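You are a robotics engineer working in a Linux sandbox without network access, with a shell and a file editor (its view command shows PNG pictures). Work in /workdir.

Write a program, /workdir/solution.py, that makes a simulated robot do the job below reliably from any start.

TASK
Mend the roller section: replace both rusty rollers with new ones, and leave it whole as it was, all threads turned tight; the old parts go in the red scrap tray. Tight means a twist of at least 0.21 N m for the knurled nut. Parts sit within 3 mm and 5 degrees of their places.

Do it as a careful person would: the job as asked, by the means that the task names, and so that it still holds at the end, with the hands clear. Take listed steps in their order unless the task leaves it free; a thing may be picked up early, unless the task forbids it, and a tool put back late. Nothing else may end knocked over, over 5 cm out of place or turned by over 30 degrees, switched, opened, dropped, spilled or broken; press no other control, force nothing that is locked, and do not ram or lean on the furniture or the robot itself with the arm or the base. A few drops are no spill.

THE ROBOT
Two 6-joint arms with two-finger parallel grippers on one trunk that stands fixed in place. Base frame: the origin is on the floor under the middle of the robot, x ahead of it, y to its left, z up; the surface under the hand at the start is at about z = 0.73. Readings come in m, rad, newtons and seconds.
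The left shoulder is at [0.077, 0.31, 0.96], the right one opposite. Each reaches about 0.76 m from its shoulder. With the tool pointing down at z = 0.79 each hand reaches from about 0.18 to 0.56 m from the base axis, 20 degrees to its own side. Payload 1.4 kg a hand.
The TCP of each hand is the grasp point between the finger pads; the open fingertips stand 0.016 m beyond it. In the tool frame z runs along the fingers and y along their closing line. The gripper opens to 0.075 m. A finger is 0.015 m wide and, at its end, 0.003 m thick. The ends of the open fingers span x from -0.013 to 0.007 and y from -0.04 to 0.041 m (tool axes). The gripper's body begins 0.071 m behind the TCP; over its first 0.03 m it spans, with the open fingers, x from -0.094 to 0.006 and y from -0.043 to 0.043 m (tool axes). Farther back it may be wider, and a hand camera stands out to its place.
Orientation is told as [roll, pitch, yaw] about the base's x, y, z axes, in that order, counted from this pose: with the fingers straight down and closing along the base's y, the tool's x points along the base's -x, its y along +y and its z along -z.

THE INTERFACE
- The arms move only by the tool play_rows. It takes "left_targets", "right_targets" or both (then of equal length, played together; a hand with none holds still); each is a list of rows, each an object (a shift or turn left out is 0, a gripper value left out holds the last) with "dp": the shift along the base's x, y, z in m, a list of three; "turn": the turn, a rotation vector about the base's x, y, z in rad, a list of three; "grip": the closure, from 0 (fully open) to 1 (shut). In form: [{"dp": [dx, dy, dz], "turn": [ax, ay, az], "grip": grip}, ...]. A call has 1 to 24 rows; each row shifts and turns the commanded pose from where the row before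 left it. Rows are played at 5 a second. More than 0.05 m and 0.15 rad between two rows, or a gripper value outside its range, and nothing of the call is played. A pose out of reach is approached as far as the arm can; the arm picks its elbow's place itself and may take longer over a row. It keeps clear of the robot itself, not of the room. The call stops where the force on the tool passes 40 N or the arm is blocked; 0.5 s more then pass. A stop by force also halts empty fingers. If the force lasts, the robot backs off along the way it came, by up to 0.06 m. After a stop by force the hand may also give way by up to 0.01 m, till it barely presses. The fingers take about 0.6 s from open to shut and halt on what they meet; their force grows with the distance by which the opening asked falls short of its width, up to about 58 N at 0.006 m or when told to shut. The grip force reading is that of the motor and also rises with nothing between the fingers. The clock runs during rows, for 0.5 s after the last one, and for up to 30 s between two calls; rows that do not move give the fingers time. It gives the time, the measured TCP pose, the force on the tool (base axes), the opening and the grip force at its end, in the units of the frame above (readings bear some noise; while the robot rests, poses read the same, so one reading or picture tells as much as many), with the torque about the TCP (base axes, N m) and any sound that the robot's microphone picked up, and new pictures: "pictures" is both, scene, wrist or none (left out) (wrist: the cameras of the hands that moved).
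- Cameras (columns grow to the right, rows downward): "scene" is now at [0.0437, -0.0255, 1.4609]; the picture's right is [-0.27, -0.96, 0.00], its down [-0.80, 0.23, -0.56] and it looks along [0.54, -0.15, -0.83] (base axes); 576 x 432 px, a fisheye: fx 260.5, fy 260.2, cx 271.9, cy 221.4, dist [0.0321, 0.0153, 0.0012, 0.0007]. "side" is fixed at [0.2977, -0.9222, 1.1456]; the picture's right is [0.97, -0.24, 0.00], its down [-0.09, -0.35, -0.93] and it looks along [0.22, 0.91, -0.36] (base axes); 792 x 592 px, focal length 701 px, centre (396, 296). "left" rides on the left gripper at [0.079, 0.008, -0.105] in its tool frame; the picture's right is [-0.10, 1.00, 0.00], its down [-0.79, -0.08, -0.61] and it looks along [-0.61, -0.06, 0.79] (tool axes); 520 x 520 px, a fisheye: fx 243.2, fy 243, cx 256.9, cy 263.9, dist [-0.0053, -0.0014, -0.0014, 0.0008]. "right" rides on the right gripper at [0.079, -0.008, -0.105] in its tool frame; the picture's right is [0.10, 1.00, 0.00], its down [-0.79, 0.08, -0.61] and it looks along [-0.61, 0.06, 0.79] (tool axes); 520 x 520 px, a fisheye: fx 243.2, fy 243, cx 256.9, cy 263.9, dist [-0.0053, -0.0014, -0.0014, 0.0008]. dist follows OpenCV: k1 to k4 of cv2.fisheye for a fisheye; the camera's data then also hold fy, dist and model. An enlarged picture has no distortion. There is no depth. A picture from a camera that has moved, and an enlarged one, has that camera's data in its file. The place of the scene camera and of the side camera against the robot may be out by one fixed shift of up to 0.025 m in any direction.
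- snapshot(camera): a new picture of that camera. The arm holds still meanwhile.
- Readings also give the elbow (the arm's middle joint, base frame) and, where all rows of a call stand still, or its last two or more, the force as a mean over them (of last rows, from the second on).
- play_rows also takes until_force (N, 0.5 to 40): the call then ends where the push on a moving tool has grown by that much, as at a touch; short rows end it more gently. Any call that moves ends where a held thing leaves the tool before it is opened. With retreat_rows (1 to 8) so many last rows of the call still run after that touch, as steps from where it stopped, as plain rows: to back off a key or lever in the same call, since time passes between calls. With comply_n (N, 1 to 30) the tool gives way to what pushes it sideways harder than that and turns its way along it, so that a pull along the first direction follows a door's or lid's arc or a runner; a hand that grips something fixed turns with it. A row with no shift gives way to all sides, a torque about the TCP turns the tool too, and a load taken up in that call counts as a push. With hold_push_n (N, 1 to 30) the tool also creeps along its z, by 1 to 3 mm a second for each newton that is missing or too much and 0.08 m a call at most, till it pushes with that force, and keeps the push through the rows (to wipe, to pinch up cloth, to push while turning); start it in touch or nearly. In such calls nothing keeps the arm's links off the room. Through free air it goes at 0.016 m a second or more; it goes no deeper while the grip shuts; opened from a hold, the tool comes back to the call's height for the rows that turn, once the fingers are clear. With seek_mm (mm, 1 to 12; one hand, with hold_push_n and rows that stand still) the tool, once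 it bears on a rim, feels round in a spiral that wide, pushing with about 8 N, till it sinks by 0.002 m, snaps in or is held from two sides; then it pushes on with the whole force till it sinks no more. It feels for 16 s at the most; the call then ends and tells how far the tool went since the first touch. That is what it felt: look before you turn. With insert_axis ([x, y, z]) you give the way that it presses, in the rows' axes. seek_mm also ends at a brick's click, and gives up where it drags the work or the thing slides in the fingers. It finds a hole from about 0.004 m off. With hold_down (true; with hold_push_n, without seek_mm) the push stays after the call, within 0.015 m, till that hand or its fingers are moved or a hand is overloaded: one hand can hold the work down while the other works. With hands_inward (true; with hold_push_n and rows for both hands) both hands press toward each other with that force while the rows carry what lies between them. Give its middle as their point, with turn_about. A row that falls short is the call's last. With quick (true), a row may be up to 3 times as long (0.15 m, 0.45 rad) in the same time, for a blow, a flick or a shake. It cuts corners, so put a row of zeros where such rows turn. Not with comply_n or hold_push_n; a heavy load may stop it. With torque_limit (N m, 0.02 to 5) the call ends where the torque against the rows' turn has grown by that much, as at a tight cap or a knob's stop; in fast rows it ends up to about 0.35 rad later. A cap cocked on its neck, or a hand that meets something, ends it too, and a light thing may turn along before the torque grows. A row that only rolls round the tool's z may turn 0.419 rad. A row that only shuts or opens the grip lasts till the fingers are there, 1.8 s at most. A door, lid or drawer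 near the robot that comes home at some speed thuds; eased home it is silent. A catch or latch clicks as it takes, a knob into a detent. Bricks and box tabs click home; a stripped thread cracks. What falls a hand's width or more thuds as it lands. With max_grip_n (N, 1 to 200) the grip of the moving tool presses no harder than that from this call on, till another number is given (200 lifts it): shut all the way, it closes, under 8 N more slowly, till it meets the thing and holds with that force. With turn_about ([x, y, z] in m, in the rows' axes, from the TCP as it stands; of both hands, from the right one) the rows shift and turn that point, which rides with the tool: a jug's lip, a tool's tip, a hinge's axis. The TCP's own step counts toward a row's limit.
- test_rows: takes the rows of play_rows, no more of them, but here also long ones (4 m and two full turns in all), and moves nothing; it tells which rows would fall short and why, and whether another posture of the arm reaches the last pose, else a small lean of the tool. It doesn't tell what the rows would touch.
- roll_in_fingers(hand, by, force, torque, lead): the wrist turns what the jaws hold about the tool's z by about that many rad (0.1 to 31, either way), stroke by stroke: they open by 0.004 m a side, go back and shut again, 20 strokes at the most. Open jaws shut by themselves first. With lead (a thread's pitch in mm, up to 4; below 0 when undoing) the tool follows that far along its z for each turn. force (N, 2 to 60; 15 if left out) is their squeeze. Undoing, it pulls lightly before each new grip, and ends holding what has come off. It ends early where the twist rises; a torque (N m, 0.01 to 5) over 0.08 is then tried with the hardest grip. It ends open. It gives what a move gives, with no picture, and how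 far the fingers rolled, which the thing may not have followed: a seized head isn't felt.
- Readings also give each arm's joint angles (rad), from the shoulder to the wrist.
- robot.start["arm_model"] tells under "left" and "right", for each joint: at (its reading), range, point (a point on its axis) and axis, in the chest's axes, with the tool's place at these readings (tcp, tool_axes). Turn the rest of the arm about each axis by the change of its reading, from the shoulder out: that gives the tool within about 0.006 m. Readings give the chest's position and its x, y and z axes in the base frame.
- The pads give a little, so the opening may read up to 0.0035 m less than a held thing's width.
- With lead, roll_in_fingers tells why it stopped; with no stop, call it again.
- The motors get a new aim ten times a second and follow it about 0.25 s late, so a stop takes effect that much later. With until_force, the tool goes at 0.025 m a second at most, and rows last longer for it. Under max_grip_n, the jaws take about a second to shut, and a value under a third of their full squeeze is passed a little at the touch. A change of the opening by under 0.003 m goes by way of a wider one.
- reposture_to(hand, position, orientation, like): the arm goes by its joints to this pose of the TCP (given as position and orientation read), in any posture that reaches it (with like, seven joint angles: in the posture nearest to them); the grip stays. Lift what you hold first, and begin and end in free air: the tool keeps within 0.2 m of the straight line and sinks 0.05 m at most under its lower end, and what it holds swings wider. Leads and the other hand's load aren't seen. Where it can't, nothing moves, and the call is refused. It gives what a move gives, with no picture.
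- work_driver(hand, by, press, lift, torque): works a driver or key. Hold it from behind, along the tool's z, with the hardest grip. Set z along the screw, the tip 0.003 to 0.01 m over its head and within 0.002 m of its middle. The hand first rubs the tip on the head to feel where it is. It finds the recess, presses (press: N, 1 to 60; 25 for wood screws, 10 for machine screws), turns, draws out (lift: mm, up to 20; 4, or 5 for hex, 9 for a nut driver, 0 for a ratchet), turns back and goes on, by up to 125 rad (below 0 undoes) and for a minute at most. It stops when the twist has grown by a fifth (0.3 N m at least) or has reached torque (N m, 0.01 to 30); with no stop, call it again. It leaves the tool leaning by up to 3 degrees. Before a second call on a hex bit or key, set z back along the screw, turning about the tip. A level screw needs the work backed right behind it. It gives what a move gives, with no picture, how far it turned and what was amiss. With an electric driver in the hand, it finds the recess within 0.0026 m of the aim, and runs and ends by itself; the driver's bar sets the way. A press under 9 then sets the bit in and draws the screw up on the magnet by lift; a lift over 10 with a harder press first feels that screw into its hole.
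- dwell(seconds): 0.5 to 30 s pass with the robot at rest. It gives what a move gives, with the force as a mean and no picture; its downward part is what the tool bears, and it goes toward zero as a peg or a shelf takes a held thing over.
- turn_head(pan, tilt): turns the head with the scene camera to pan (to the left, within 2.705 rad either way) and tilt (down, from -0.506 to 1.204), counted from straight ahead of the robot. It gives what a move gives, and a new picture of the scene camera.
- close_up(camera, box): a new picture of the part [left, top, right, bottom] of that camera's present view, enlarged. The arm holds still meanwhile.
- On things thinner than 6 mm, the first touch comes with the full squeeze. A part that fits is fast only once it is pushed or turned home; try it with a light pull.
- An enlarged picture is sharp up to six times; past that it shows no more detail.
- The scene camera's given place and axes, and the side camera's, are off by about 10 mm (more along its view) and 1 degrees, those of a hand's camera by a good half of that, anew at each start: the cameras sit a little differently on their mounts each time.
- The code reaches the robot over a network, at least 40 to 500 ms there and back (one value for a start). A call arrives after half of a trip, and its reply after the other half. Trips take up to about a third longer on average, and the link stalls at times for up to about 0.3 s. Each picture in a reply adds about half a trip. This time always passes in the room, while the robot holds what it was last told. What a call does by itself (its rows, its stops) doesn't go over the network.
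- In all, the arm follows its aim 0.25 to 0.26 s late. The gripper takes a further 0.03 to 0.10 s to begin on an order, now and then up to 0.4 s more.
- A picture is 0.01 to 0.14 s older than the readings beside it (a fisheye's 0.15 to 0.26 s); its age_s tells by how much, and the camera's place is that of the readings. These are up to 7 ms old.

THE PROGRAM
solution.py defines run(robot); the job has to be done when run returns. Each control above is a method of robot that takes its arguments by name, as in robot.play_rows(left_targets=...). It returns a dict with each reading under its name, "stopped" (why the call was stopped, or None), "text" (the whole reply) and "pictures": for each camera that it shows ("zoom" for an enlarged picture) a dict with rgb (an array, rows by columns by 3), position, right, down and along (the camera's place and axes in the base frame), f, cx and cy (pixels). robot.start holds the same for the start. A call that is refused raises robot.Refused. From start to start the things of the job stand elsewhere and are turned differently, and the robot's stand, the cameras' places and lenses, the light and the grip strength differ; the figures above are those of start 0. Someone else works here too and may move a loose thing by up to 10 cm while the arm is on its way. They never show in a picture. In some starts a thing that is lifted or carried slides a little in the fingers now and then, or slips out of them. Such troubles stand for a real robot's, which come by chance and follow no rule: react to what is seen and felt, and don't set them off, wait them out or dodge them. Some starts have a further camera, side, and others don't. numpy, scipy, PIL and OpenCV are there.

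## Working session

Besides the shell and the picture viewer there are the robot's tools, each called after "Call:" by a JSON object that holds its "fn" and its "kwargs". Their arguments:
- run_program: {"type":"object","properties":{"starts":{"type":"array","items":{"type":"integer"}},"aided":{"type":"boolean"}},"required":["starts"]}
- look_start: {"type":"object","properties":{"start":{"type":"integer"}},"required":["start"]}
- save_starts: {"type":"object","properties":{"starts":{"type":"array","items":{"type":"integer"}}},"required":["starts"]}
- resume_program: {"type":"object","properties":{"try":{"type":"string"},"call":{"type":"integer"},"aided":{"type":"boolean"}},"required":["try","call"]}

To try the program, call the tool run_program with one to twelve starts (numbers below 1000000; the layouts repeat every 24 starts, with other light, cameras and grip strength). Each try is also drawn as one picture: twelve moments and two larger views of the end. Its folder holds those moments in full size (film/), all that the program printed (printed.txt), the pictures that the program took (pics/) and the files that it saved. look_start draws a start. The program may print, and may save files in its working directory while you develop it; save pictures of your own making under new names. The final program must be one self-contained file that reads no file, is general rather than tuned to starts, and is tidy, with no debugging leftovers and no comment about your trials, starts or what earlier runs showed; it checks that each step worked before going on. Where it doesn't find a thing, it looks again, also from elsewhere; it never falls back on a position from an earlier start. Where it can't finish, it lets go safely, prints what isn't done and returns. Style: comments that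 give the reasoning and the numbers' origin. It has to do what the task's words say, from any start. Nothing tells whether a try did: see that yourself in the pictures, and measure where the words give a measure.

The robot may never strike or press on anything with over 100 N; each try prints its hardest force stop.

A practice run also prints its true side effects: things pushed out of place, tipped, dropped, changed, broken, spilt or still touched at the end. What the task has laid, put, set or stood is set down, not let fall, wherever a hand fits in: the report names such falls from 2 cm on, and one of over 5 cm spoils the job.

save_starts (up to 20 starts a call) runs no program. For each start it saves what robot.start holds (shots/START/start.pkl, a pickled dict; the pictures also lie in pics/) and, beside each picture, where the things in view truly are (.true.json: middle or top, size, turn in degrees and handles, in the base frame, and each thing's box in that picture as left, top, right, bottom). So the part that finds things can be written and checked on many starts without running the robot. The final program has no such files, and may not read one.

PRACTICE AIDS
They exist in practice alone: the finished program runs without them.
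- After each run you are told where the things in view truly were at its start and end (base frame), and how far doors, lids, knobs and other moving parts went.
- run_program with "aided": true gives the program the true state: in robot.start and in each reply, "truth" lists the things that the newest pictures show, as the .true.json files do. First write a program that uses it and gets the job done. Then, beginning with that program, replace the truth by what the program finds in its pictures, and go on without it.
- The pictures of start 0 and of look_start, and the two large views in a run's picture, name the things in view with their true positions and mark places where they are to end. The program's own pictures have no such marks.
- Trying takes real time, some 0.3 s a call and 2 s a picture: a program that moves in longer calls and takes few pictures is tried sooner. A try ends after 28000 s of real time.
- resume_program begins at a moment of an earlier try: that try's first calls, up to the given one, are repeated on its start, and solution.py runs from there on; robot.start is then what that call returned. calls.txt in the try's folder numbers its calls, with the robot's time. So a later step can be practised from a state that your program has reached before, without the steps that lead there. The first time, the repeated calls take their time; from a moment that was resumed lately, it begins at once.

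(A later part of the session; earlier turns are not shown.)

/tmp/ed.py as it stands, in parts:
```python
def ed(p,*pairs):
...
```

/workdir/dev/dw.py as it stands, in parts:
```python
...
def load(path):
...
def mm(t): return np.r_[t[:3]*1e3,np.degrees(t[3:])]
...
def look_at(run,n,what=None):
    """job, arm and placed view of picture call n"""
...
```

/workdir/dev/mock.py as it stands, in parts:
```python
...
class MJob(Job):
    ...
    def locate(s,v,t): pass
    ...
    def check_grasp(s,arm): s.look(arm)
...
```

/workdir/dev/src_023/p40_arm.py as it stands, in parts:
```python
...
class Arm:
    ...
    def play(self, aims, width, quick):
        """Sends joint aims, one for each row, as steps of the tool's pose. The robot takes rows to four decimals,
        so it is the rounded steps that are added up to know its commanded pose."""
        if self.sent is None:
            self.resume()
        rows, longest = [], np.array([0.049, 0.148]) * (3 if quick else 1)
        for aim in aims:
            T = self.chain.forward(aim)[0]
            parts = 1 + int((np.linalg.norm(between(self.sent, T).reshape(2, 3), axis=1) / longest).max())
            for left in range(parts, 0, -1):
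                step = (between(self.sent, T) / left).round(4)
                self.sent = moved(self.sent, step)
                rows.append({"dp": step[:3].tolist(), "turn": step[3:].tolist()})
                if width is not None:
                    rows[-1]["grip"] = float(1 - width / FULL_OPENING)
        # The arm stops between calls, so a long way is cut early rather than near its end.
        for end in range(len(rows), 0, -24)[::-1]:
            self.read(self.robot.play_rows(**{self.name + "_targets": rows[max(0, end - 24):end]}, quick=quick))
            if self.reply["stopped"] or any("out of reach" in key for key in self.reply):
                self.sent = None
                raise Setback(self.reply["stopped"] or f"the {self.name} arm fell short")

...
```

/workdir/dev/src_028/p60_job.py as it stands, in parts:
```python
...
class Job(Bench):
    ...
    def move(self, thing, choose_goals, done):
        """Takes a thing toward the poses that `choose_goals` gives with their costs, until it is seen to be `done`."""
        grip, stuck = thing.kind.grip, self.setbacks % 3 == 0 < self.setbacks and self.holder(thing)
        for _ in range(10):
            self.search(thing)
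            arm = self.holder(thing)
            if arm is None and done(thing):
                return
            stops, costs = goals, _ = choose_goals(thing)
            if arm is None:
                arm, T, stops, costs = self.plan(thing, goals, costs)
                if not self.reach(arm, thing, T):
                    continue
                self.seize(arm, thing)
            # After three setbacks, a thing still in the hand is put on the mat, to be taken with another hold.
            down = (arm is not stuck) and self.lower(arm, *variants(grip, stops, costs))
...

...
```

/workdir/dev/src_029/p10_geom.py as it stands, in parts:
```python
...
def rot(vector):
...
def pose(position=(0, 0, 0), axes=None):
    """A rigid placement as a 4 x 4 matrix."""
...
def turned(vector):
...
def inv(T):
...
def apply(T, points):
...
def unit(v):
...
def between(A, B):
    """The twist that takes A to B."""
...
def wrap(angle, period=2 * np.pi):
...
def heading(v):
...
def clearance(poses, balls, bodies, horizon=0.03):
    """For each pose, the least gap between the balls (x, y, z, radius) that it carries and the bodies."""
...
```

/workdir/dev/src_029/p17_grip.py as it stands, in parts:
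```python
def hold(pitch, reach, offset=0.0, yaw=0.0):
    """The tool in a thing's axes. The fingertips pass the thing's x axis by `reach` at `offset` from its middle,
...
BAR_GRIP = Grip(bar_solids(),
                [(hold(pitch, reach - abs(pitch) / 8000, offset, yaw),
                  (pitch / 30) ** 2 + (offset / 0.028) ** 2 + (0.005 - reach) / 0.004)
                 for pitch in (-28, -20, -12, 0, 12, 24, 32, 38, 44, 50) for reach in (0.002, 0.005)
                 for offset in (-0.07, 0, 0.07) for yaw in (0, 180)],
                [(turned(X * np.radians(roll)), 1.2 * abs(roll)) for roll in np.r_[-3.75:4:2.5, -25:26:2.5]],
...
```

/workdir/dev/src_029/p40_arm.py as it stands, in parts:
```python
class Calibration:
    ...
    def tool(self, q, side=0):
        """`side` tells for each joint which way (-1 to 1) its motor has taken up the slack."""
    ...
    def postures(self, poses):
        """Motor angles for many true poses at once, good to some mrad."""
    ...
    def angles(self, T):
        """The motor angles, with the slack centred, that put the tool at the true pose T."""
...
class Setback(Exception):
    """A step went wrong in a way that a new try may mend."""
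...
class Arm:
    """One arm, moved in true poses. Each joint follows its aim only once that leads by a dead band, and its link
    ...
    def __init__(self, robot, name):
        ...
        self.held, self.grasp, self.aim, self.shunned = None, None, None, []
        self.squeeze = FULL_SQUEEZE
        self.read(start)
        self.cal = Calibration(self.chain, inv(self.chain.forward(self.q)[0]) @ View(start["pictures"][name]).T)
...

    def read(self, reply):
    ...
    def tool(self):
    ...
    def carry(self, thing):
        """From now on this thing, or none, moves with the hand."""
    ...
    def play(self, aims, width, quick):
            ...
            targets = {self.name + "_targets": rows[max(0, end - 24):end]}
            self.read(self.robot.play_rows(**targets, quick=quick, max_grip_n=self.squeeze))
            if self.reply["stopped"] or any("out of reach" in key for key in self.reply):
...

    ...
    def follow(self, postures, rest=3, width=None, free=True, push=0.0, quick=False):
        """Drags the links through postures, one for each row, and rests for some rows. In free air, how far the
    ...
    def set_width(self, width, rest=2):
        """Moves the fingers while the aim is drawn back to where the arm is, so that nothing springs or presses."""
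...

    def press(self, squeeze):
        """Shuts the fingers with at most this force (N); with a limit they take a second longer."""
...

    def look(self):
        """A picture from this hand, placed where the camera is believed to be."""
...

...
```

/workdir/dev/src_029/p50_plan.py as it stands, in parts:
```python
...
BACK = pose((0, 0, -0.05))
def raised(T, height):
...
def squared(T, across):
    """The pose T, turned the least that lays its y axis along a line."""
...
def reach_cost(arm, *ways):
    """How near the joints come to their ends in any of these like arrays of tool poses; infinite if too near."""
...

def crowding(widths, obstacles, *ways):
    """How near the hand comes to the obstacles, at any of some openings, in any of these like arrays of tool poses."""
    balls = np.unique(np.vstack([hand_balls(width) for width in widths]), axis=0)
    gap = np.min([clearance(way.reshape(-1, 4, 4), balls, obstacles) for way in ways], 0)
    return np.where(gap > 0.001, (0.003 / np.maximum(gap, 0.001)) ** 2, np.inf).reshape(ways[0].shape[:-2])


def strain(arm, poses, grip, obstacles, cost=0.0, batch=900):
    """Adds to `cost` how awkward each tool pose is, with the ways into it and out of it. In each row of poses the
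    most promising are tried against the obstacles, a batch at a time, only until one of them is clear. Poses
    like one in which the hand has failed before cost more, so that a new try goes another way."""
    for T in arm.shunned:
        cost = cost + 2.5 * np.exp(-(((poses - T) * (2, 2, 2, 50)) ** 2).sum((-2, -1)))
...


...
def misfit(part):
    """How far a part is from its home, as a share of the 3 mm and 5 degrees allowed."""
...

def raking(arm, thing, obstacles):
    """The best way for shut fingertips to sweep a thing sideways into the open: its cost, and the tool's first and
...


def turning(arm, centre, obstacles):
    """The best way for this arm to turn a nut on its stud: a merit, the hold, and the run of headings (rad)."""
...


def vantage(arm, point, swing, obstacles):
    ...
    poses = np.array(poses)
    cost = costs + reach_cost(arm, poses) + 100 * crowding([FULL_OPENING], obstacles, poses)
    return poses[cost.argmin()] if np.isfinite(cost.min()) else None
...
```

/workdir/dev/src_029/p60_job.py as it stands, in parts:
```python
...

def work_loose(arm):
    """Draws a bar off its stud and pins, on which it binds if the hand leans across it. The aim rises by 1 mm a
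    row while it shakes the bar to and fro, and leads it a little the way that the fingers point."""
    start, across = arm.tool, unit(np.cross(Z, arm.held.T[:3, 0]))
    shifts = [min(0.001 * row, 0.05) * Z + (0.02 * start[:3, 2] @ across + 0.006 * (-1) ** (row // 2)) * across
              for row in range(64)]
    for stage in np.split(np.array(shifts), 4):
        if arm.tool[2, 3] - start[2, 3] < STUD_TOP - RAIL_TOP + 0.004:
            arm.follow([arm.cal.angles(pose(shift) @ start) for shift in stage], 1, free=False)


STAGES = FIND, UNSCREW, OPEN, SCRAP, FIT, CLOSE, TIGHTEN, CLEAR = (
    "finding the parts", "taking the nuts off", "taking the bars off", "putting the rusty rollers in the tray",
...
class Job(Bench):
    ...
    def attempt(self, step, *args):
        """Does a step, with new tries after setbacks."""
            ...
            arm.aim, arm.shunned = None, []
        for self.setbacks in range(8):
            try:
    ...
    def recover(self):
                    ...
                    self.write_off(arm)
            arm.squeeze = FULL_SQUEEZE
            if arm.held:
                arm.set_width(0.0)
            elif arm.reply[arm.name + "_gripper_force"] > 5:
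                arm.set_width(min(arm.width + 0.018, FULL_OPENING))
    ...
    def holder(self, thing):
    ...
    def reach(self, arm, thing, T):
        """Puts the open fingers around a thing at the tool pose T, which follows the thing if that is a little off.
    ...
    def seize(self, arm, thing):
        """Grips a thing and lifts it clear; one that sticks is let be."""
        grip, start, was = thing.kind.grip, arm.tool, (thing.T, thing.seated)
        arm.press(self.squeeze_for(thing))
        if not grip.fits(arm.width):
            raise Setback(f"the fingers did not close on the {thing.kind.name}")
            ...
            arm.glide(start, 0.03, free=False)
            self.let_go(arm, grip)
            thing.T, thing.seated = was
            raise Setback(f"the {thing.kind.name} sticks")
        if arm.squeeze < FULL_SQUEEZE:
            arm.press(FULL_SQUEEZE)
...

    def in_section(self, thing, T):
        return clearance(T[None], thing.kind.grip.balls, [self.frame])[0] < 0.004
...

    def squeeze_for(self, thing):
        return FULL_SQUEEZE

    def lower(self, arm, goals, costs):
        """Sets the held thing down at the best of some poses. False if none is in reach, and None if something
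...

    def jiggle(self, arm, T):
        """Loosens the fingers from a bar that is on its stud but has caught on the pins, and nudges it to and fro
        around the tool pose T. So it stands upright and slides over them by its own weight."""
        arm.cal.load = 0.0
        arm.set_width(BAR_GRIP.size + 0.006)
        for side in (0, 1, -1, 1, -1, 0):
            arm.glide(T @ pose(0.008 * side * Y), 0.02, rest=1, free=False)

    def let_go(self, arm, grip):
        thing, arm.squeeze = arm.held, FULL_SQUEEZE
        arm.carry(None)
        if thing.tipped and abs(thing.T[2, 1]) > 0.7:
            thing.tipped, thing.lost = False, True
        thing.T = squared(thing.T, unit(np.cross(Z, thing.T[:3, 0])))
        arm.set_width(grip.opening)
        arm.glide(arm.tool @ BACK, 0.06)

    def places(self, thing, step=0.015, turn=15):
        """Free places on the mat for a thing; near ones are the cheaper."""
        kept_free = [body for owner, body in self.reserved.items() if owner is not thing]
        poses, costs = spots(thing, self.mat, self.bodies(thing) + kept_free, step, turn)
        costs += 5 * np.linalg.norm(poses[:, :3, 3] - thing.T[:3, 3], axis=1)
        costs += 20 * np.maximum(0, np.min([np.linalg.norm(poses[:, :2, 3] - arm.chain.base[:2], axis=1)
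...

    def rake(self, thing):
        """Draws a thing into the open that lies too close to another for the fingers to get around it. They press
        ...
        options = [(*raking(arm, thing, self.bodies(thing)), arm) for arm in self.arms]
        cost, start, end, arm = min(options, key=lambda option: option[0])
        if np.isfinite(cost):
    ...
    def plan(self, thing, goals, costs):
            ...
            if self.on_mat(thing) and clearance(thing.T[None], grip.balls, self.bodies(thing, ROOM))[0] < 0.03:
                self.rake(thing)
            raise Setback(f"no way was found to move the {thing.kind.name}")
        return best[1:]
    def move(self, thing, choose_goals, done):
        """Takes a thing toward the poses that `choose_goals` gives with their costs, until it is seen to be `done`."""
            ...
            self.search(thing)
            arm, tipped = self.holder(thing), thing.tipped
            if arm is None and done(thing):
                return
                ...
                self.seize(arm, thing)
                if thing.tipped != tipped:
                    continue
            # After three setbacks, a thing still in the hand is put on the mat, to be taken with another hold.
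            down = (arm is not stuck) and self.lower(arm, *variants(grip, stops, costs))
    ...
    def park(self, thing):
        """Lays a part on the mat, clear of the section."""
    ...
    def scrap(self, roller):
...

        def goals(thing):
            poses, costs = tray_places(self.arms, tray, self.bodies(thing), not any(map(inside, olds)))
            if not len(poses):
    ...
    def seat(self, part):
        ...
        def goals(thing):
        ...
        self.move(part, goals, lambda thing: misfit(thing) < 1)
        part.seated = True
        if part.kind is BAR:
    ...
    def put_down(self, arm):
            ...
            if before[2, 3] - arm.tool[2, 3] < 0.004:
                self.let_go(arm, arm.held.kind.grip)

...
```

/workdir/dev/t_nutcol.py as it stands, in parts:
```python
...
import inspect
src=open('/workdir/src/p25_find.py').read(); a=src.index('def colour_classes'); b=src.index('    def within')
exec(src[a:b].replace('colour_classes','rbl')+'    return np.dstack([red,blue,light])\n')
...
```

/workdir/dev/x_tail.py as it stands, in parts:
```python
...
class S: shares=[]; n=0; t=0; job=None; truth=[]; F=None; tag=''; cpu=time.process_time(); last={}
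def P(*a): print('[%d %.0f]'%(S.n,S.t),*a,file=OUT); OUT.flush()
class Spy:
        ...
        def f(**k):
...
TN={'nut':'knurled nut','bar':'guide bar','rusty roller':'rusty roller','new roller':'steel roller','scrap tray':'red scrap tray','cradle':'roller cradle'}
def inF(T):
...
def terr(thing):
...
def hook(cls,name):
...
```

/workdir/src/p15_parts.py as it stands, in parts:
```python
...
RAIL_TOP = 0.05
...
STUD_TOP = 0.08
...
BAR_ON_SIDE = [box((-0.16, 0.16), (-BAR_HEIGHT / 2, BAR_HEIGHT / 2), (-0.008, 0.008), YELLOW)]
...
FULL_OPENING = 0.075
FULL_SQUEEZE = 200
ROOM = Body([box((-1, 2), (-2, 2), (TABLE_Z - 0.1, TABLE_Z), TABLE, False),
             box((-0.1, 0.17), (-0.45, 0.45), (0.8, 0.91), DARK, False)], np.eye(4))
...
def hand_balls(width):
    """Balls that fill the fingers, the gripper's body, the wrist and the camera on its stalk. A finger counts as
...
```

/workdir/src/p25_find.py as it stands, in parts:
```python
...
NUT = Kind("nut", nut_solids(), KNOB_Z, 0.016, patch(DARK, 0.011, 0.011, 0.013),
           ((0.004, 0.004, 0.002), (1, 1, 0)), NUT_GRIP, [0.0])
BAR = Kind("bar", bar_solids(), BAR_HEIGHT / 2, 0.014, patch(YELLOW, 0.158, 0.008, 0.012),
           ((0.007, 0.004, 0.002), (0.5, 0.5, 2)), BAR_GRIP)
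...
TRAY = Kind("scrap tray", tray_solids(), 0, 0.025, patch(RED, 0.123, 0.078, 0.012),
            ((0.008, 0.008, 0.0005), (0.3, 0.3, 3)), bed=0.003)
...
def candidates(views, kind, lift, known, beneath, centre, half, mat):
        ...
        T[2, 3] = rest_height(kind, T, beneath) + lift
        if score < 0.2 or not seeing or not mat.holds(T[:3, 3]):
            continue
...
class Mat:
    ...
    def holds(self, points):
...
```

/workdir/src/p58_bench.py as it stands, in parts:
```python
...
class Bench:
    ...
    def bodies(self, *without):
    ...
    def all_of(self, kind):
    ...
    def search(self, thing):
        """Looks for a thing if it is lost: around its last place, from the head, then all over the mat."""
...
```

View /tmp/m.png

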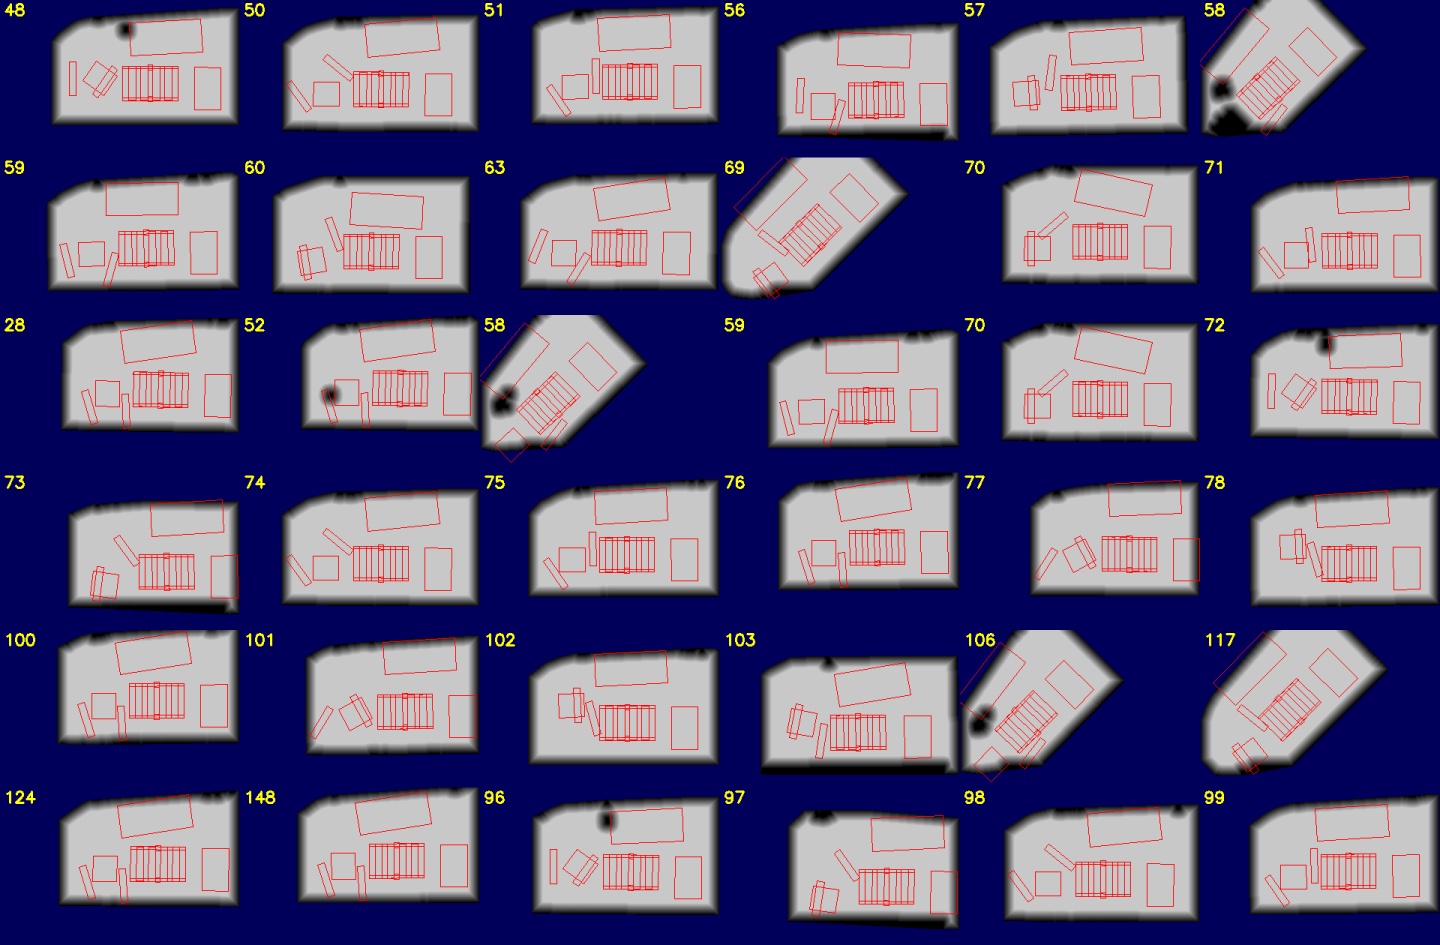

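```bash
cd /workdir; python3 - <<'E'
exec(open('/workdir/dev/ed.py').read())
ed('src/p25_find.py',
'''        if score < 0.2 or not seeing or not mat.holds(T[:3, 3]):''',
'''        if score < 0.2 or not seeing or not (mat.holds(T[:3, 3]) or kind is TRAY):''')
ed('src/p50_plan.py',
('''def crowding(''','''def strain('''),
'''def crowding(widths, obstacles, *ways):
    """How near the hand comes to the obstacles, at any of some openings, in any of these like arrays of tool poses.
    The gripper's body and the camera need more room than the fingers, since an error in angle moves them more."""
    balls = np.unique(np.vstack([hand_balls(width) for width in widths]), axis=0)
    cost = 0
    for some, need in ((balls[balls[:, 2] > -0.07], 0.003), (balls[balls[:, 2] <= -0.07], 0.008)):
        gap = np.min([clearance(way.reshape(-1, 4, 4), some, obstacles) for way in ways], 0)
        cost += np.where(gap > 0.001, (need / np.maximum(gap, 0.001)) ** 2, np.inf)
    return cost.reshape(ways[0].shape[:-2])


''',
'100 * crowding([FULL_OPENING]','30 * crowding([FULL_OPENING]',
('''def raking(''','''def turning('''),
'''def raking(arm, thing, mat, obstacles, touches):
    """The best way for shut fingertips to sweep a thing sideways into the open: its cost, and the tool's first and
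    last pose. Of the `touches`, each has a distance behind the thing's crest, a lean (degrees) and a cost."""
    grip, starts, ends, costs = thing.kind.grip, [], [], []
    for yaw in heading(thing.T[:3, 0]) + np.array([0, np.pi]):
        T = pose(thing.T[:3, 3], rot(Z * yaw))
        room = clearance((T @ pose(0.03 * Y))[None], grip.balls, [b for b in obstacles if b is not ROOM], 0.06)[0]
        room *= mat.holds(apply(T, [(side * grip.span, 0.08, 0) for side in (-0.7, 0.7)])).all()
        for (back, lean, cost), pitch, turn in itertools.product(touches, (0, 25, 45), (0, 180)):
            crest = pose((0, -back, thing.high[2])) @ turned(-X * np.radians(lean))
            starts.append(T @ crest @ hold(pitch, 0, 0, turn))
            ends.append(pose(T[:3, 1] * (0.04 + back)) @ starts[-1])
            costs.append((0.06 / room if room > 0.004 else np.inf) + cost + pitch / 45)
    ways = np.array(starts), np.array(ends), np.array(starts) @ BACK
    costs = costs + reach_cost(arm, *ways) + crowding([0.0], obstacles, *ways)
    return costs.min(), starts[costs.argmin()], ends[costs.argmin()]


''')
ed('src/p40_arm.py',
'''        self.squeeze = FULL_SQUEEZE
        self.read(start)''','''        self.read(start)''',
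', quick=quick, max_grip_n=self.squeeze)',', quick=quick)',
('''    def press(self, squeeze):''','''    def look(self):'''),'')
ed('src/p15_parts.py','FULL_SQUEEZE = 200\n','')
ed('src/p60_job.py',
('''def work_loose(arm):''','''STAGES ='''),
'''def work_loose(arm):
    """Draws a bar off its stud and pins, on which it binds with some 13 N if the hand leans across it. The pull
    grows while the bar stays, and the aim keeps just ahead of it, lest the arm leap when it comes free."""
    start, risen, pull = arm.tool, 0.0, 0.0
    while risen < STUD_TOP - RAIL_TOP + 0.004 and pull < 22:
        arm.glide(raised(start, risen + 0.008), 0.03, free=False, push=-pull)
        before, risen = risen, max(risen, arm.tool[2, 3] - start[2, 3])
        pull += 2.5 * (risen < before + 0.003)


''',
'for self.setbacks in range(8):','for self.setbacks in range(12):',
'''            arm.squeeze = FULL_SQUEEZE
            if arm.held:''','''            if arm.held:''',
'''        arm.press(self.squeeze_for(thing))
''','''        arm.set_width(0.0)
''',
('''        if arm.squeeze < FULL_SQUEEZE:''','''    def in_section('''),
'''        shape = thing.solids
        if thing.kind is BAR:
            # A bar is 2 mm higher than wide, and the pads give by less than 1 mm on it.
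            thing.solids = BAR_ON_SIDE if arm.width > grip.size + 0.0007 else BAR.solids
        self.check_grasp(arm)
        if thing.solids is BAR_ON_SIDE is not shape:
            raise Setback("the bar lies on its side")

''',
('''    def squeeze_for(''','''    def lower('''),'',
('''    def jiggle(''','''    def places('''),
'''    def jiggle(self, arm, T):
        """Loosens the fingers from a bar that is on its stud but has caught on the pins, and nudges it to and fro
        around the tool pose T. So it stands upright and slides over them by its own weight."""
        bar, middle = arm.held, arm.cal.angles(T)
        arm.cal.load = 0.0
        arm.set_width(BAR_GRIP.size + 0.006)
        # A nudge is 8 mm, or less where that would take a big swing of an outstretched arm.
        nudge = arm.cal.angles(T @ pose(0.001 * Y)) - middle
        nudge *= min(8, 0.1 / np.abs(nudge).max())
        for side in (0, 1, -1, 1, -1, 0):
            arm.follow(list(np.linspace(arm.posture, middle + side * nudge, 4)[1:]), 1, free=False)
        bar.T = bar.home
        arm.carry(bar)

    def let_go(self, arm):
        thing = arm.held
        arm.carry(None)
        thing.T = squared(thing.T, unit(np.cross(Z, thing.T[:3, 0])))
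        arm.set_width(thing.kind.grip.opening)
        arm.glide(arm.tool @ BACK, 0.06)

''',
('''    def rake(self, thing):''','''        cost, start, end, arm ='''),
'''    def rake(self, thing, touches):
        """Draws a thing sideways over the mat with shut fingertips. They press on it with three times a bar's
        weight, so that it slides, rolls or tips along."""
        options = [(*raking(arm, thing, self.mat, self.bodies(thing), touches), arm) for arm in self.arms]
''',
'''                self.rake(thing)
''','''                # It lies too close to something. The farther behind it the fingertips get, the better they hook it.
                self.rake(thing, [(share * grip.size, lean, lean / 30 - 4 * share)
                                  for share in (0, 0.25, 0.5, 0.75) for lean in (0, 15, 30)])
''',
'''            arm, tipped = self.holder(thing), thing.tipped
''','''            arm = self.holder(thing)
''',
'''                if thing.tipped != tipped:
                    continue
''','',
'''                self.let_go(arm, grip)
                if not thing.lost:
                    self.locate(self.look(arm), thing)
''','''                self.let_go(arm)
                self.locate(self.look(arm), thing)
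''',
'''            self.let_go(arm, grip)
            thing.T, thing.seated = was''','''            self.let_go(arm)
            thing.T, thing.seated = was''',
'self.let_go(arm, arm.held.kind.grip)','self.let_go(arm)',
('''        def goals(thing):
            if not thing.tipped:''','''        part.seated = True'''),
'''        if part.solids is BAR_ON_SIDE:
            # Drawn along by the front half of its top, it tips over; the next grip tells whether it did.
            self.park(part)
            self.rake(part, [(-0.002, lean, abs(lean - 15) / 15) for lean in (0, 15, 30)])
            part.solids = BAR.solids
        self.move(part, lambda thing: (thing.home[None], np.zeros(1)), lambda thing: misfit(thing) < 1)
''')
E
cat > dev/e13.py <<'E'

# trials: tipping a bar on the mat; far bar with a force ramp
class Cap(Exception): pass
@hook(Arm,'play')
def _(f,s,*a):
    if S.n>CFG.get('cap',420): raise Cap()
    return f(s,*a)
CFG=json.load(open('/workdir/dev/cfg.json'))
class I: push=8.0
_g=Arm.glide
def glide(s,T,speed,**k):
    if k.get('push')==8.0: k['push']=I.push
    return _g(s,T,speed,**k)
Arm.glide=glide
@hook(Job,'rake')
def _(f,s,t,touches):
    o=[raking(a,t,s.mat,s.bodies(t),touches) for a in s.arms]; c,A,B=min(o,key=lambda x:x[0])
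    P(' RAKE',t.kind.name,inF(t.T),'cost %.1f'%c,'pitch %.0f'%np.degrees(np.arcsin(A[:3,2]@t.T[:3,0])),terr(t))
    g=Arm.glide; zs=[]; W=inv(pose(t.T[:3,3],rot(Z*heading((B-A)[:3,3]))))
    def spy(a,*x,**k): g(a,*x,**k); zs.append('%s F%s'%((apply(W@a.tool,(-0.003,0,0.016))*1e3).round(1)[::2],np.round(a.reply[a.name+'_contact_force'])))
    Arm.glide=spy
    try: f(s,t,touches)
    finally: Arm.glide=g; P('   ',*zs)
def work_loose(arm):
    start, risen, pull = arm.tool, 0.0, 0.0; o=[]
    while risen < STUD_TOP - RAIL_TOP + 0.004 and pull < 22:
        arm.glide(raised(start, risen + 0.008), 0.03, free=False, push=-pull)
        d=mm(between(start,arm.tool)); o.append('%.0f:x%.0f,z%.0f,r%.0f,w%.1f,e%.2f'%(pull,d[0],d[2],d[4],arm.width*1e3,arm.q[2]))
        before, risen = risen, max(risen, arm.tool[2, 3] - start[2, 3])
        pull += 2.5 * (risen < before + 0.003)
    P(' LOOSE',*o)
def tr(job,t):
    if S.F is None: return '',None
    c=[x for x in S.truth if x['name']==TN[t.kind.name] and 'centre' in x]
    if not c: return '',None
    x=min(c,key=lambda x:np.linalg.norm(t.T[:3,3]-x['centre'])); return '%s yaw %.1f tilt %s'%((apply(inv(S.F),x['centre'])*1e3).round(1),np.degrees(wrap(np.radians(x['yaw'])-heading(S.F[:3,0]),np.pi)),x.get('tilt')),x.get('tilt')
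def pick(job,thing,pitch,roll,reach):
    arm=job.arms[0]; job.search(thing)
    if job.holder(thing): return
    Ts=np.array([thing.T@turned(X*np.radians(roll*s))@hold(pitch,reach-pitch/8000,0,yaw) for yaw in (0,180) for s in (-1,1)])
    T=Ts[arm.chain.room(arm.cal.postures(Ts)).min(1).argmax()]
    if not job.reach(arm,thing,T): raise Setback('moved')
    job.seize(arm,thing)
def extra(job):
    rng=np.random.default_rng(int(abs(job.frame.T[0,3])*1e7)); far=job.frame.T[0,3]>0.52 and abs(job.frame.T[1,3])<0.25
    k=int(far); nut=job.all_of(NUT)[k]; bar=job.all_of(BAR)[k]; n=7
    P('STEP 7 nut'); job.attempt(job.take_off,nut); job.reserved={}
    if far:
        trials=[(p,r,d) for p,r in ((24,20),(38,20),(12,25)) for d in (-0.002,0.001,0.005)]
        for i in rng.permutation(len(trials)):
            n+=1; P('STEP',n,'far',trials[i]); t0=S.t
            try: job.attempt(pick,job,bar,*trials[i]); P('RESULT pick',trials[i],'setbacks',job.setbacks)
            except GiveUp as e: P('RESULT pick failed',trials[i],e)
            try: job.attempt(job.seat,bar); job.look(job.out[0]); P('RESULT seat',trials[i],'setbacks',job.setbacks,tr(job,bar)[0],'%.0f s'%(S.t-t0))
            except GiveUp as e: P('RESULT seat failed',trials[i],e); return
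        return
    P('STEP 8 park'); job.attempt(job.park,bar)
    trials=[(b,l,p) for b,l in ((0,30),(-0.002,15),(-0.004,0),(-0.002,0),(0,15),(-0.004,15)) for p in (7.0,13.0)]*2
    trials=[trials[i] for i in rng.permutation(len(trials))]; n=8
    def one(b,l):
        job.search(bar); job.locate(job.look_at(bar.T[:3,3],0.0),bar); I.before=tr(job,bar)
        job.rake(bar,[(b,l,0)]); job.search(bar)
    while trials:
        side=tr(job,bar)[1]==90; b,l,I.push=t=trials.pop() if side else (0,15,8.0); n+=1; P('STEP',n,'tip',t)
        try: job.attempt(one,b,l); P('RESULT',t,I.before[0],'->',tr(job,bar)[0])
        except GiveUp as e: P('RESULT failed',e); return
        if n>40: return
E
dev/mk.sh '{"until":7,"cap":380}' dev/e13.py; python3 dev/mock.py 0 4 10 2>&1 | tail -30 | cut -c1-200
```

```text
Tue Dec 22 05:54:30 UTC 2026
0 robot 1248s calls 390 pics 58 cpu 43s  turn[r lean0 win230] turn[r lean35 win120] bar[r off-3 p0 t0](-168,-44,-90) bar[r off-16 p44 t-1](-181,336,-90) rus[r off-4 p15 t0]{-0,27,9} rus[r off18 p15 t1
4 robot 1311s calls 402 pics 58 cpu 69s  turn[r lean10 win230] turn[r lean35 win80] bar[r off-3 p0 t0](-152,-21,90) bar[r off-16 p44 t-12](-204,-21,90) rus[r off-4 p15 t0]{0,26,9} rus[r off-5 p15 t12]
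10 robot 956s calls 319 pics 58 cpu 41s  turn[l lean0 win240] turn[l lean10 win230] bar[l off3 p0 t0](-208,-110,-90) bar[l off6 p-12 t0](24,456,-15) rus[l off15 p30 t12]{-0,27,-9} rus[l off41 p0 t0]{-
```

Call:
{"fn": "run_program", "kwargs": {"starts": [172,196,220,120,121,122,130], "aided": true}}

```text
start 172: the program ran to its end; ended at 927 s after 381 calls; force stops 0; side effects: none; picture: runs/030_start172/film.png
truly, at the start (base frame, m): steel roller middle [0.436, 0.271, 0.75], turned -73.0 degrees; steel roller middle [0.545, -0.105, 0.774], turned -90.0 degrees; steel roller middle [0.417, 0.061, 0.75], turned 93.0 degrees; steel roller middle [0.545, -0.245, 0.774], turned -90.0 degrees; guide bar middle [0.452, -0.14, 0.789], turned -90.0 degrees; guide bar middle [0.638, -0.14, 0.789], turned -90.0 degrees; knurled nut middle [0.452, -0.14, 0.808], turned -90.0 degrees; knurled nut middle [0.638, -0.14, 0.808], turned -90.0 degrees; rusty roller middle [0.545, -0.035, 0.774], turned -90.0 degrees; rusty roller middle [0.545, -0.175, 0.774], turned -90.0 degrees; red scrap tray top [0.515, -0.475, 0.733], turned -90.0 degrees; roller cradle middle [0.515, 0.18, 0.74], turned -90.0 degrees
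truly, at the end (base frame, m): steel roller middle [0.436, 0.271, 0.75], turned -73.0 degrees; steel roller middle [0.545, -0.105, 0.774], turned -90.0 degrees; steel roller middle [0.417, 0.061, 0.75], turned 93.0 degrees; steel roller middle [0.545, -0.245, 0.774], turned -90.0 degrees; guide bar middle [0.452, -0.14, 0.789], turned -90.0 degrees; guide bar middle [0.639, -0.14, 0.789], turned -90.0 degrees; knurled nut middle [0.452, -0.14, 0.808], turned -90.0 degrees; knurled nut middle [0.371, 0.146, 0.74], turned -59.0 degrees; rusty roller middle [0.545, -0.035, 0.774], turned -90.0 degrees; rusty roller middle [0.545, -0.175, 0.774], turned -90.0 degrees; red scrap tray top [0.515, -0.475, 0.733], turned -90.0 degrees; leaflet middle [0.82, -0.116, 0.863], turned -80.0 degrees; roller cradle middle [0.515, 0.18, 0.74], turned -90.0 degrees; scrap tray middle [0.515, -0.475, 0.752], turned -90.0 degrees; brown mailer right front ear middle [0.363, 0.885, 0.731], turned to -0.0 degrees (shut 90.0, open 0.0); spare reflector middle [0.495, 0.685, 0.739], turned 10.0 degrees
truly, parts that move: brown mailer right front ear turns from 90 (shut) to 0 (open) degrees: -0 at the start, -0 to -0 on the way, -0 at the end; brown mailer right inner wall turns from 90 (shut) to 0 (open) degrees: 0 at the start, 0 to 0 on the way, 0 at the end; brown mailer right wall top turns from 90 (shut) to 0 (open) degrees: 0 at the start, 0 to 0 on the way, 0 at the end
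EXC

start 196: the program ran to its end; ended at 1046 s after 381 calls; force stops 1, the hardest at 40 N; side effects: rr bar1 is still touched; picture: runs/030_start196/film.png
truly, at the start (base frame, m): steel roller middle [0.436, 0.271, 0.75], turned -73.0 degrees; steel roller middle [0.545, -0.105, 0.774], turned -90.0 degrees; steel roller middle [0.417, 0.061, 0.75], turned 93.0 degrees; steel roller middle [0.545, -0.245, 0.774], turned -90.0 degrees; guide bar middle [0.452, -0.14, 0.789], turned -90.0 degrees; guide bar middle [0.638, -0.14, 0.789], turned -90.0 degrees; knurled nut middle [0.452, -0.14, 0.808], turned -90.0 degrees; knurled nut middle [0.638, -0.14, 0.808], turned -90.0 degrees; rusty roller middle [0.545, -0.035, 0.774], turned -90.0 degrees; rusty roller middle [0.545, -0.175, 0.774], turned -90.0 degrees; red scrap tray top [0.515, -0.475, 0.733], turned -90.0 degrees; roller cradle middle [0.515, 0.18, 0.74], turned -90.0 degrees; scrap tray middle [0.515, -0.475, 0.752], turned -90.0 degrees
truly, at the end (base frame, m): steel roller middle [0.436, 0.271, 0.75], turned -73.0 degrees; steel roller middle [0.545, -0.105, 0.774], turned -90.0 degrees; steel roller middle [0.417, 0.061, 0.75], turned 93.0 degrees; steel roller middle [0.545, -0.245, 0.774], turned -90.0 degrees; guide bar middle [0.452, -0.14, 0.789], turned -90.0 degrees; guide bar middle [0.639, -0.14, 0.789], turned -90.0 degrees; knurled nut middle [0.452, -0.14, 0.808], turned -90.0 degrees; knurled nut middle [0.376, 0.151, 0.74], turned -21.0 degrees; rusty roller middle [0.545, -0.035, 0.774], turned -90.0 degrees; rusty roller middle [0.545, -0.175, 0.774], turned -90.0 degrees; red scrap tray top [0.515, -0.475, 0.733], turned -90.0 degrees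; leaflet middle [0.82, -0.116, 0.863], turned -80.0 degrees; scrap tray middle [0.515, -0.475, 0.752], turned -90.0 degrees; roller cradle middle [0.515, 0.18, 0.74], turned -90.0 degrees; spare reflector middle [0.495, 0.685, 0.739], turned 10.0 degrees; brown mailer right front ear middle [0.363, 0.885, 0.731], turned to -0.0 degrees (shut 90.0, open 0.0)
truly, parts that move: brown mailer right front ear turns from 90 (shut) to 0 (open) degrees: -0 at the start, -0 to -0 on the way, -0 at the end; brown mailer right inner wall turns from 90 (shut) to 0 (open) degrees: 0 at the start, 0 to 0 on the way, 0 at the end
EXC

start 220: the program ran to its end; ended at 1066 s after 381 calls; force stops 1, the hardest at 40 N; side effects: none; picture: runs/030_start220/film.png
truly, at the start (base frame, m): steel roller middle [0.436, 0.271, 0.75], turned -73.0 degrees; steel roller middle [0.545, -0.105, 0.774], turned -90.0 degrees; steel roller middle [0.417, 0.061, 0.75], turned 93.0 degrees; steel roller middle [0.545, -0.245, 0.774], turned -90.0 degrees; guide bar middle [0.452, -0.14, 0.789], turned -90.0 degrees; guide bar middle [0.638, -0.14, 0.789], turned -90.0 degrees; knurled nut middle [0.452, -0.14, 0.808], turned -90.0 degrees; knurled nut middle [0.638, -0.14, 0.808], turned -90.0 degrees; rusty roller middle [0.545, -0.035, 0.774], turned -90.0 degrees; rusty roller middle [0.545, -0.175, 0.774], turned -90.0 degrees; red scrap tray top [0.515, -0.475, 0.733], turned -90.0 degrees; roller cradle middle [0.515, 0.18, 0.74], turned -90.0 degrees
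truly, at the end (base frame, m): steel roller middle [0.436, 0.271, 0.75], turned -73.0 degrees; steel roller middle [0.545, -0.105, 0.774], turned -90.0 degrees; steel roller middle [0.417, 0.061, 0.75], turned 93.0 degrees; steel roller middle [0.545, -0.245, 0.774], turned -90.0 degrees; guide bar middle [0.452, -0.14, 0.789], turned -90.0 degrees; guide bar middle [0.637, -0.14, 0.789], turned -90.0 degrees; knurled nut middle [0.452, -0.14, 0.808], turned -90.0 degrees; knurled nut middle [0.376, 0.147, 0.74], turned -22.0 degrees; rusty roller middle [0.545, -0.035, 0.774], turned -90.0 degrees; rusty roller middle [0.545, -0.175, 0.774], turned -90.0 degrees; red scrap tray top [0.515, -0.475, 0.733], turned -90.0 degrees; leaflet middle [0.82, -0.116, 0.863], turned -80.0 degrees; scrap tray middle [0.515, -0.475, 0.752], turned -90.0 degrees; roller cradle middle [0.515, 0.18, 0.74], turned -90.0 degrees; brown mailer right front ear middle [0.363, 0.885, 0.731], turned to -0.0 degrees (shut 90.0, open 0.0); spare reflector middle [0.495, 0.685, 0.739], turned 10.0 degrees
truly, parts that move: brown mailer right front ear turns from 90 (shut) to 0 (open) degrees: -0 at the start, -0 to -0 on the way, -0 at the end; brown mailer right inner wall turns from 90 (shut) to 0 (open) degrees: 0 at the start, 0 to 0 on the way, 0 at the end; brown mailer right wall top turns from 90 (shut) to 0 (open) degrees: 0 at the start, 0 to 0 on the way, 0 at the end
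EXC

start 120: the program ran to its end; ended at 978 s after 371 calls; force stops 0; side effects: none; picture: runs/030_start120/film.png
truly, at the start (base frame, m): steel roller middle [0.521, 0.363, 0.75], turned -90.0 degrees; steel roller middle [0.495, -0.055, 0.774], turned -90.0 degrees; steel roller middle [0.502, 0.174, 0.758], turned -125.0 degrees; steel roller middle [0.495, -0.195, 0.774], turned -90.0 degrees; guide bar middle [0.402, -0.09, 0.789], turned -90.0 degrees; guide bar middle [0.588, -0.09, 0.789], turned -90.0 degrees; knurled nut middle [0.402, -0.09, 0.808], turned -90.0 degrees; knurled nut middle [0.588, -0.09, 0.808], turned -90.0 degrees; rusty roller middle [0.495, 0.015, 0.774], turned -90.0 degrees; rusty roller middle [0.495, -0.125, 0.774], turned -90.0 degrees; red scrap tray top [0.465, -0.425, 0.733], turned -90.0 degrees; roller cradle middle [0.523, 0.204, 0.74], turned -125.0 degrees; scrap tray middle [0.465, -0.425, 0.752], turned -90.0 degrees; leaflet middle [0.747, -0.168, 0.863], turned -82.0 degrees
truly, at the end (base frame, m): steel roller middle [0.521, 0.363, 0.75], turned -90.0 degrees; steel roller middle [0.495, -0.055, 0.774], turned -90.0 degrees; steel roller middle [0.502, 0.174, 0.758], turned -125.0 degrees; steel roller middle [0.495, -0.195, 0.774], turned -90.0 degrees; guide bar middle [0.332, -0.076, 0.738], turned -92.0 degrees; guide bar middle [0.588, -0.09, 0.789], turned -90.0 degrees; knurled nut middle [0.373, -0.293, 0.74], turned 40.0 degrees; knurled nut middle [0.588, -0.09, 0.808], turned -90.0 degrees; rusty roller middle [0.495, 0.015, 0.774], turned -90.0 degrees; rusty roller middle [0.495, -0.125, 0.774], turned -90.0 degrees; red scrap tray top [0.465, -0.425, 0.733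], turned -90.0 degrees; roller cradle middle [0.523, 0.204, 0.74], turned -125.0 degrees; scrap tray middle [0.465, -0.425, 0.752], turned -90.0 degrees; leaflet middle [0.747, -0.168, 0.863], turned -82.0 degrees; spare reflector middle [0.445, 0.735, 0.739], turned 10.0 degrees
truly, parts that move: brown mailer right inner wall turns from 90 (shut) to 0 (open) degrees: 0 at the start, 0 to 0 on the way, 0 at the end; brown mailer right front ear turns from 90 (shut) to 0 (open) degrees: -0 at the start, -0 to -0 on the way, -0 at the end

start 121: the program ran to its end; ended at 426 s after 151 calls; force stops 0; side effects: none; picture: runs/030_start121/film.png
truly, at the start (base frame, m): steel roller middle [0.324, 0.208, 0.758], turned -98.0 degrees; steel roller middle [0.395, -0.155, 0.774], turned -90.0 degrees; steel roller middle [0.518, 0.042, 0.75], turned 126.0 degrees; steel roller middle [0.395, -0.295, 0.774], turned -90.0 degrees; guide bar middle [0.302, -0.19, 0.789], turned -90.0 degrees; guide bar middle [0.488, -0.19, 0.789], turned -90.0 degrees; knurled nut middle [0.302, -0.19, 0.808], turned -90.0 degrees; knurled nut middle [0.488, -0.19, 0.808], turned -90.0 degrees; rusty roller middle [0.395, -0.085, 0.774], turned -90.0 degrees; rusty roller middle [0.395, -0.225, 0.774], turned -90.0 degrees; red scrap tray top [0.365, -0.525, 0.733], turned -90.0 degrees; roller cradle middle [0.319, 0.172, 0.74], turned -98.0 degrees; scrap tray middle [0.365, -0.525, 0.752], turned -90.0 degrees; leaflet middle [0.707, -0.303, 0.863], turned -87.0 degrees
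truly, at the end (base frame, m): steel roller middle [0.324, 0.208, 0.758], turned -98.0 degrees; steel roller middle [0.395, -0.155, 0.774], turned -90.0 degrees; steel roller middle [0.518, 0.042, 0.75], turned 126.0 degrees; steel roller middle [0.395, -0.295, 0.774], turned -90.0 degrees; guide bar middle [0.25, -0.184, 0.739], turned -90.0 degrees; guide bar middle [0.488, -0.19, 0.789], turned -90.0 degrees; knurled nut middle [0.28, 0.039, 0.74], turned -20.0 degrees; knurled nut middle [0.488, -0.19, 0.808], turned -90.0 degrees; rusty roller middle [0.395, -0.085, 0.774], turned -90.0 degrees; rusty roller middle [0.395, -0.225, 0.774], turned -90.0 degrees; red scrap tray top [0.365, -0.525, 0.733], turned -90.0 degrees; spare reflector middle [0.345, 0.635, 0.739], turned 10.0 degrees; brown mailer right inner wall middle [0.31, 0.761, 0.731], turned to 0.0 degrees (shut 90.0, open 0.0); brown mailer right front ear middle [0.213, 0.835, 0.731], turned to -0.0 degrees (shut 90.0, open 0.0); brown mailer right wall top middle [0.31, 0.795, 0.731], turned to 0.0 degrees (shut 90.0, open 0.0); brown mailer right outer wall middle [0.31, 0.83, 0.731], turned to 0.0 degrees (shut 90.0, open 0.0)
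truly, parts that move: brown mailer right inner wall turns from 90 (shut) to 0 (open) degrees: 0 at the start, 0 to 0 on the way, 0 at the end; brown mailer right front ear turns from 90 (shut) to 0 (open) degrees: -0 at the start, -0 to -0 on the way, -0 at the end; brown mailer right wall top turns from 90 (shut) to 0 (open) degrees: 0 at the start, 0 to 0 on the way, 0 at the end; brown mailer right outer wall turns from 90 (shut) to 0 (open) degrees: 0 at the start, 0 to 0 on the way, 0 at the end

start 122: the program ran to its end; ended at 579 s after 216 calls; force stops 1, the hardest at 40 N; side effects: none; picture: runs/030_start122/film.png
truly, at the start (base frame, m): steel roller middle [0.401, 0.44, 0.75], turned -54.0 degrees; steel roller middle [0.445, -0.005, 0.774], turned -90.0 degrees; steel roller middle [0.57, 0.211, 0.75], turned 142.0 degrees; steel roller middle [0.445, -0.145, 0.774], turned -90.0 degrees; guide bar middle [0.352, -0.04, 0.789], turned -90.0 degrees; guide bar middle [0.538, -0.04, 0.789], turned -90.0 degrees; knurled nut middle [0.352, -0.04, 0.808], turned -90.0 degrees; knurled nut middle [0.538, -0.04, 0.808], turned -90.0 degrees; rusty roller middle [0.445, 0.065, 0.774], turned -90.0 degrees; rusty roller middle [0.445, -0.075, 0.774], turned -90.0 degrees; red scrap tray top [0.415, -0.375, 0.733], turned -90.0 degrees; scrap tray middle [0.415, -0.375, 0.752], turned -90.0 degrees; roller cradle middle [0.415, 0.28, 0.74], turned -90.0 degrees; divider middle [0.435, -0.805, 0.786], turned -90.0 degrees
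truly, at the end (base frame, m): steel roller middle [0.401, 0.44, 0.75], turned -54.0 degrees; steel roller middle [0.445, -0.005, 0.774], turned -90.0 degrees; steel roller middle [0.57, 0.211, 0.75], turned 142.0 degrees; steel roller middle [0.445, -0.145, 0.774], turned -90.0 degrees; guide bar middle [0.306, 0.088, 0.739], turned -88.0 degrees; guide bar middle [0.538, -0.04, 0.789], turned -90.0 degrees; knurled nut middle [0.26, -0.223, 0.74], turned 31.0 degrees; knurled nut middle [0.538, -0.04, 0.808], turned -90.0 degrees; rusty roller middle [0.445, 0.065, 0.774], turned -90.0 degrees; rusty roller middle [0.445, -0.075, 0.774], turned -90.0 degrees; red scrap tray top [0.415, -0.375, 0.733], turned -90.0 degrees; roller cradle middle [0.415, 0.28, 0.74], turned -90.0 degrees; divider middle [0.435, -0.805, 0.786], turned -90.0 degrees; slotted stand middle [0.435, -0.855, 0.745], turned -90.0 degrees

start 130: the program ran to its end; ended at 514 s after 142 calls; force stops 0; side effects: none; picture: runs/030_start130/film.png
truly, at the start (base frame, m): steel roller middle [0.455, 0.591, 0.75], turned -139.0 degrees; steel roller middle [0.424, 0.417, 0.774], turned -45.0 degrees; steel roller middle [0.266, 0.354, 0.75], turned -127.0 degrees; steel roller middle [0.523, 0.318, 0.774], turned -45.0 degrees; guide bar middle [0.383, 0.327, 0.789], turned -45.0 degrees; guide bar middle [0.515, 0.458, 0.789], turned -45.0 degrees; knurled nut middle [0.383, 0.327, 0.808], turned -45.0 degrees; knurled nut middle [0.515, 0.458, 0.808], turned -45.0 degrees; rusty roller middle [0.375, 0.467, 0.774], turned -45.0 degrees; rusty roller middle [0.474, 0.368, 0.774], turned -45.0 degrees; red scrap tray top [0.665, 0.134, 0.733], turned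 -45.0 degrees; roller cradle middle [0.202, 0.598, 0.74], turned -45.0 degrees
truly, at the end (base frame, m): steel roller middle [0.455, 0.591, 0.75], turned -139.0 degrees; steel roller middle [0.424, 0.417, 0.774], turned -45.0 degrees; steel roller middle [0.266, 0.354, 0.75], turned -127.0 degrees; steel roller middle [0.523, 0.318, 0.774], turned -45.0 degrees; guide bar middle [0.432, 0.153, 0.738], turned -45.0 degrees; guide bar middle [0.515, 0.458, 0.789], turned -45.0 degrees; knurled nut middle [0.36, 0.611, 0.74], turned 93.0 degrees; knurled nut middle [0.515, 0.458, 0.808], turned -45.0 degrees; rusty roller middle [0.375, 0.467, 0.774], turned -45.0 degrees; rusty roller middle [0.474, 0.368, 0.774], turned -45.0 degrees; red scrap tray top [0.665, 0.134, 0.733], turned -45.0 degrees; scrap tray middle [0.665, 0.134, 0.752], turned -45.0 degrees
```

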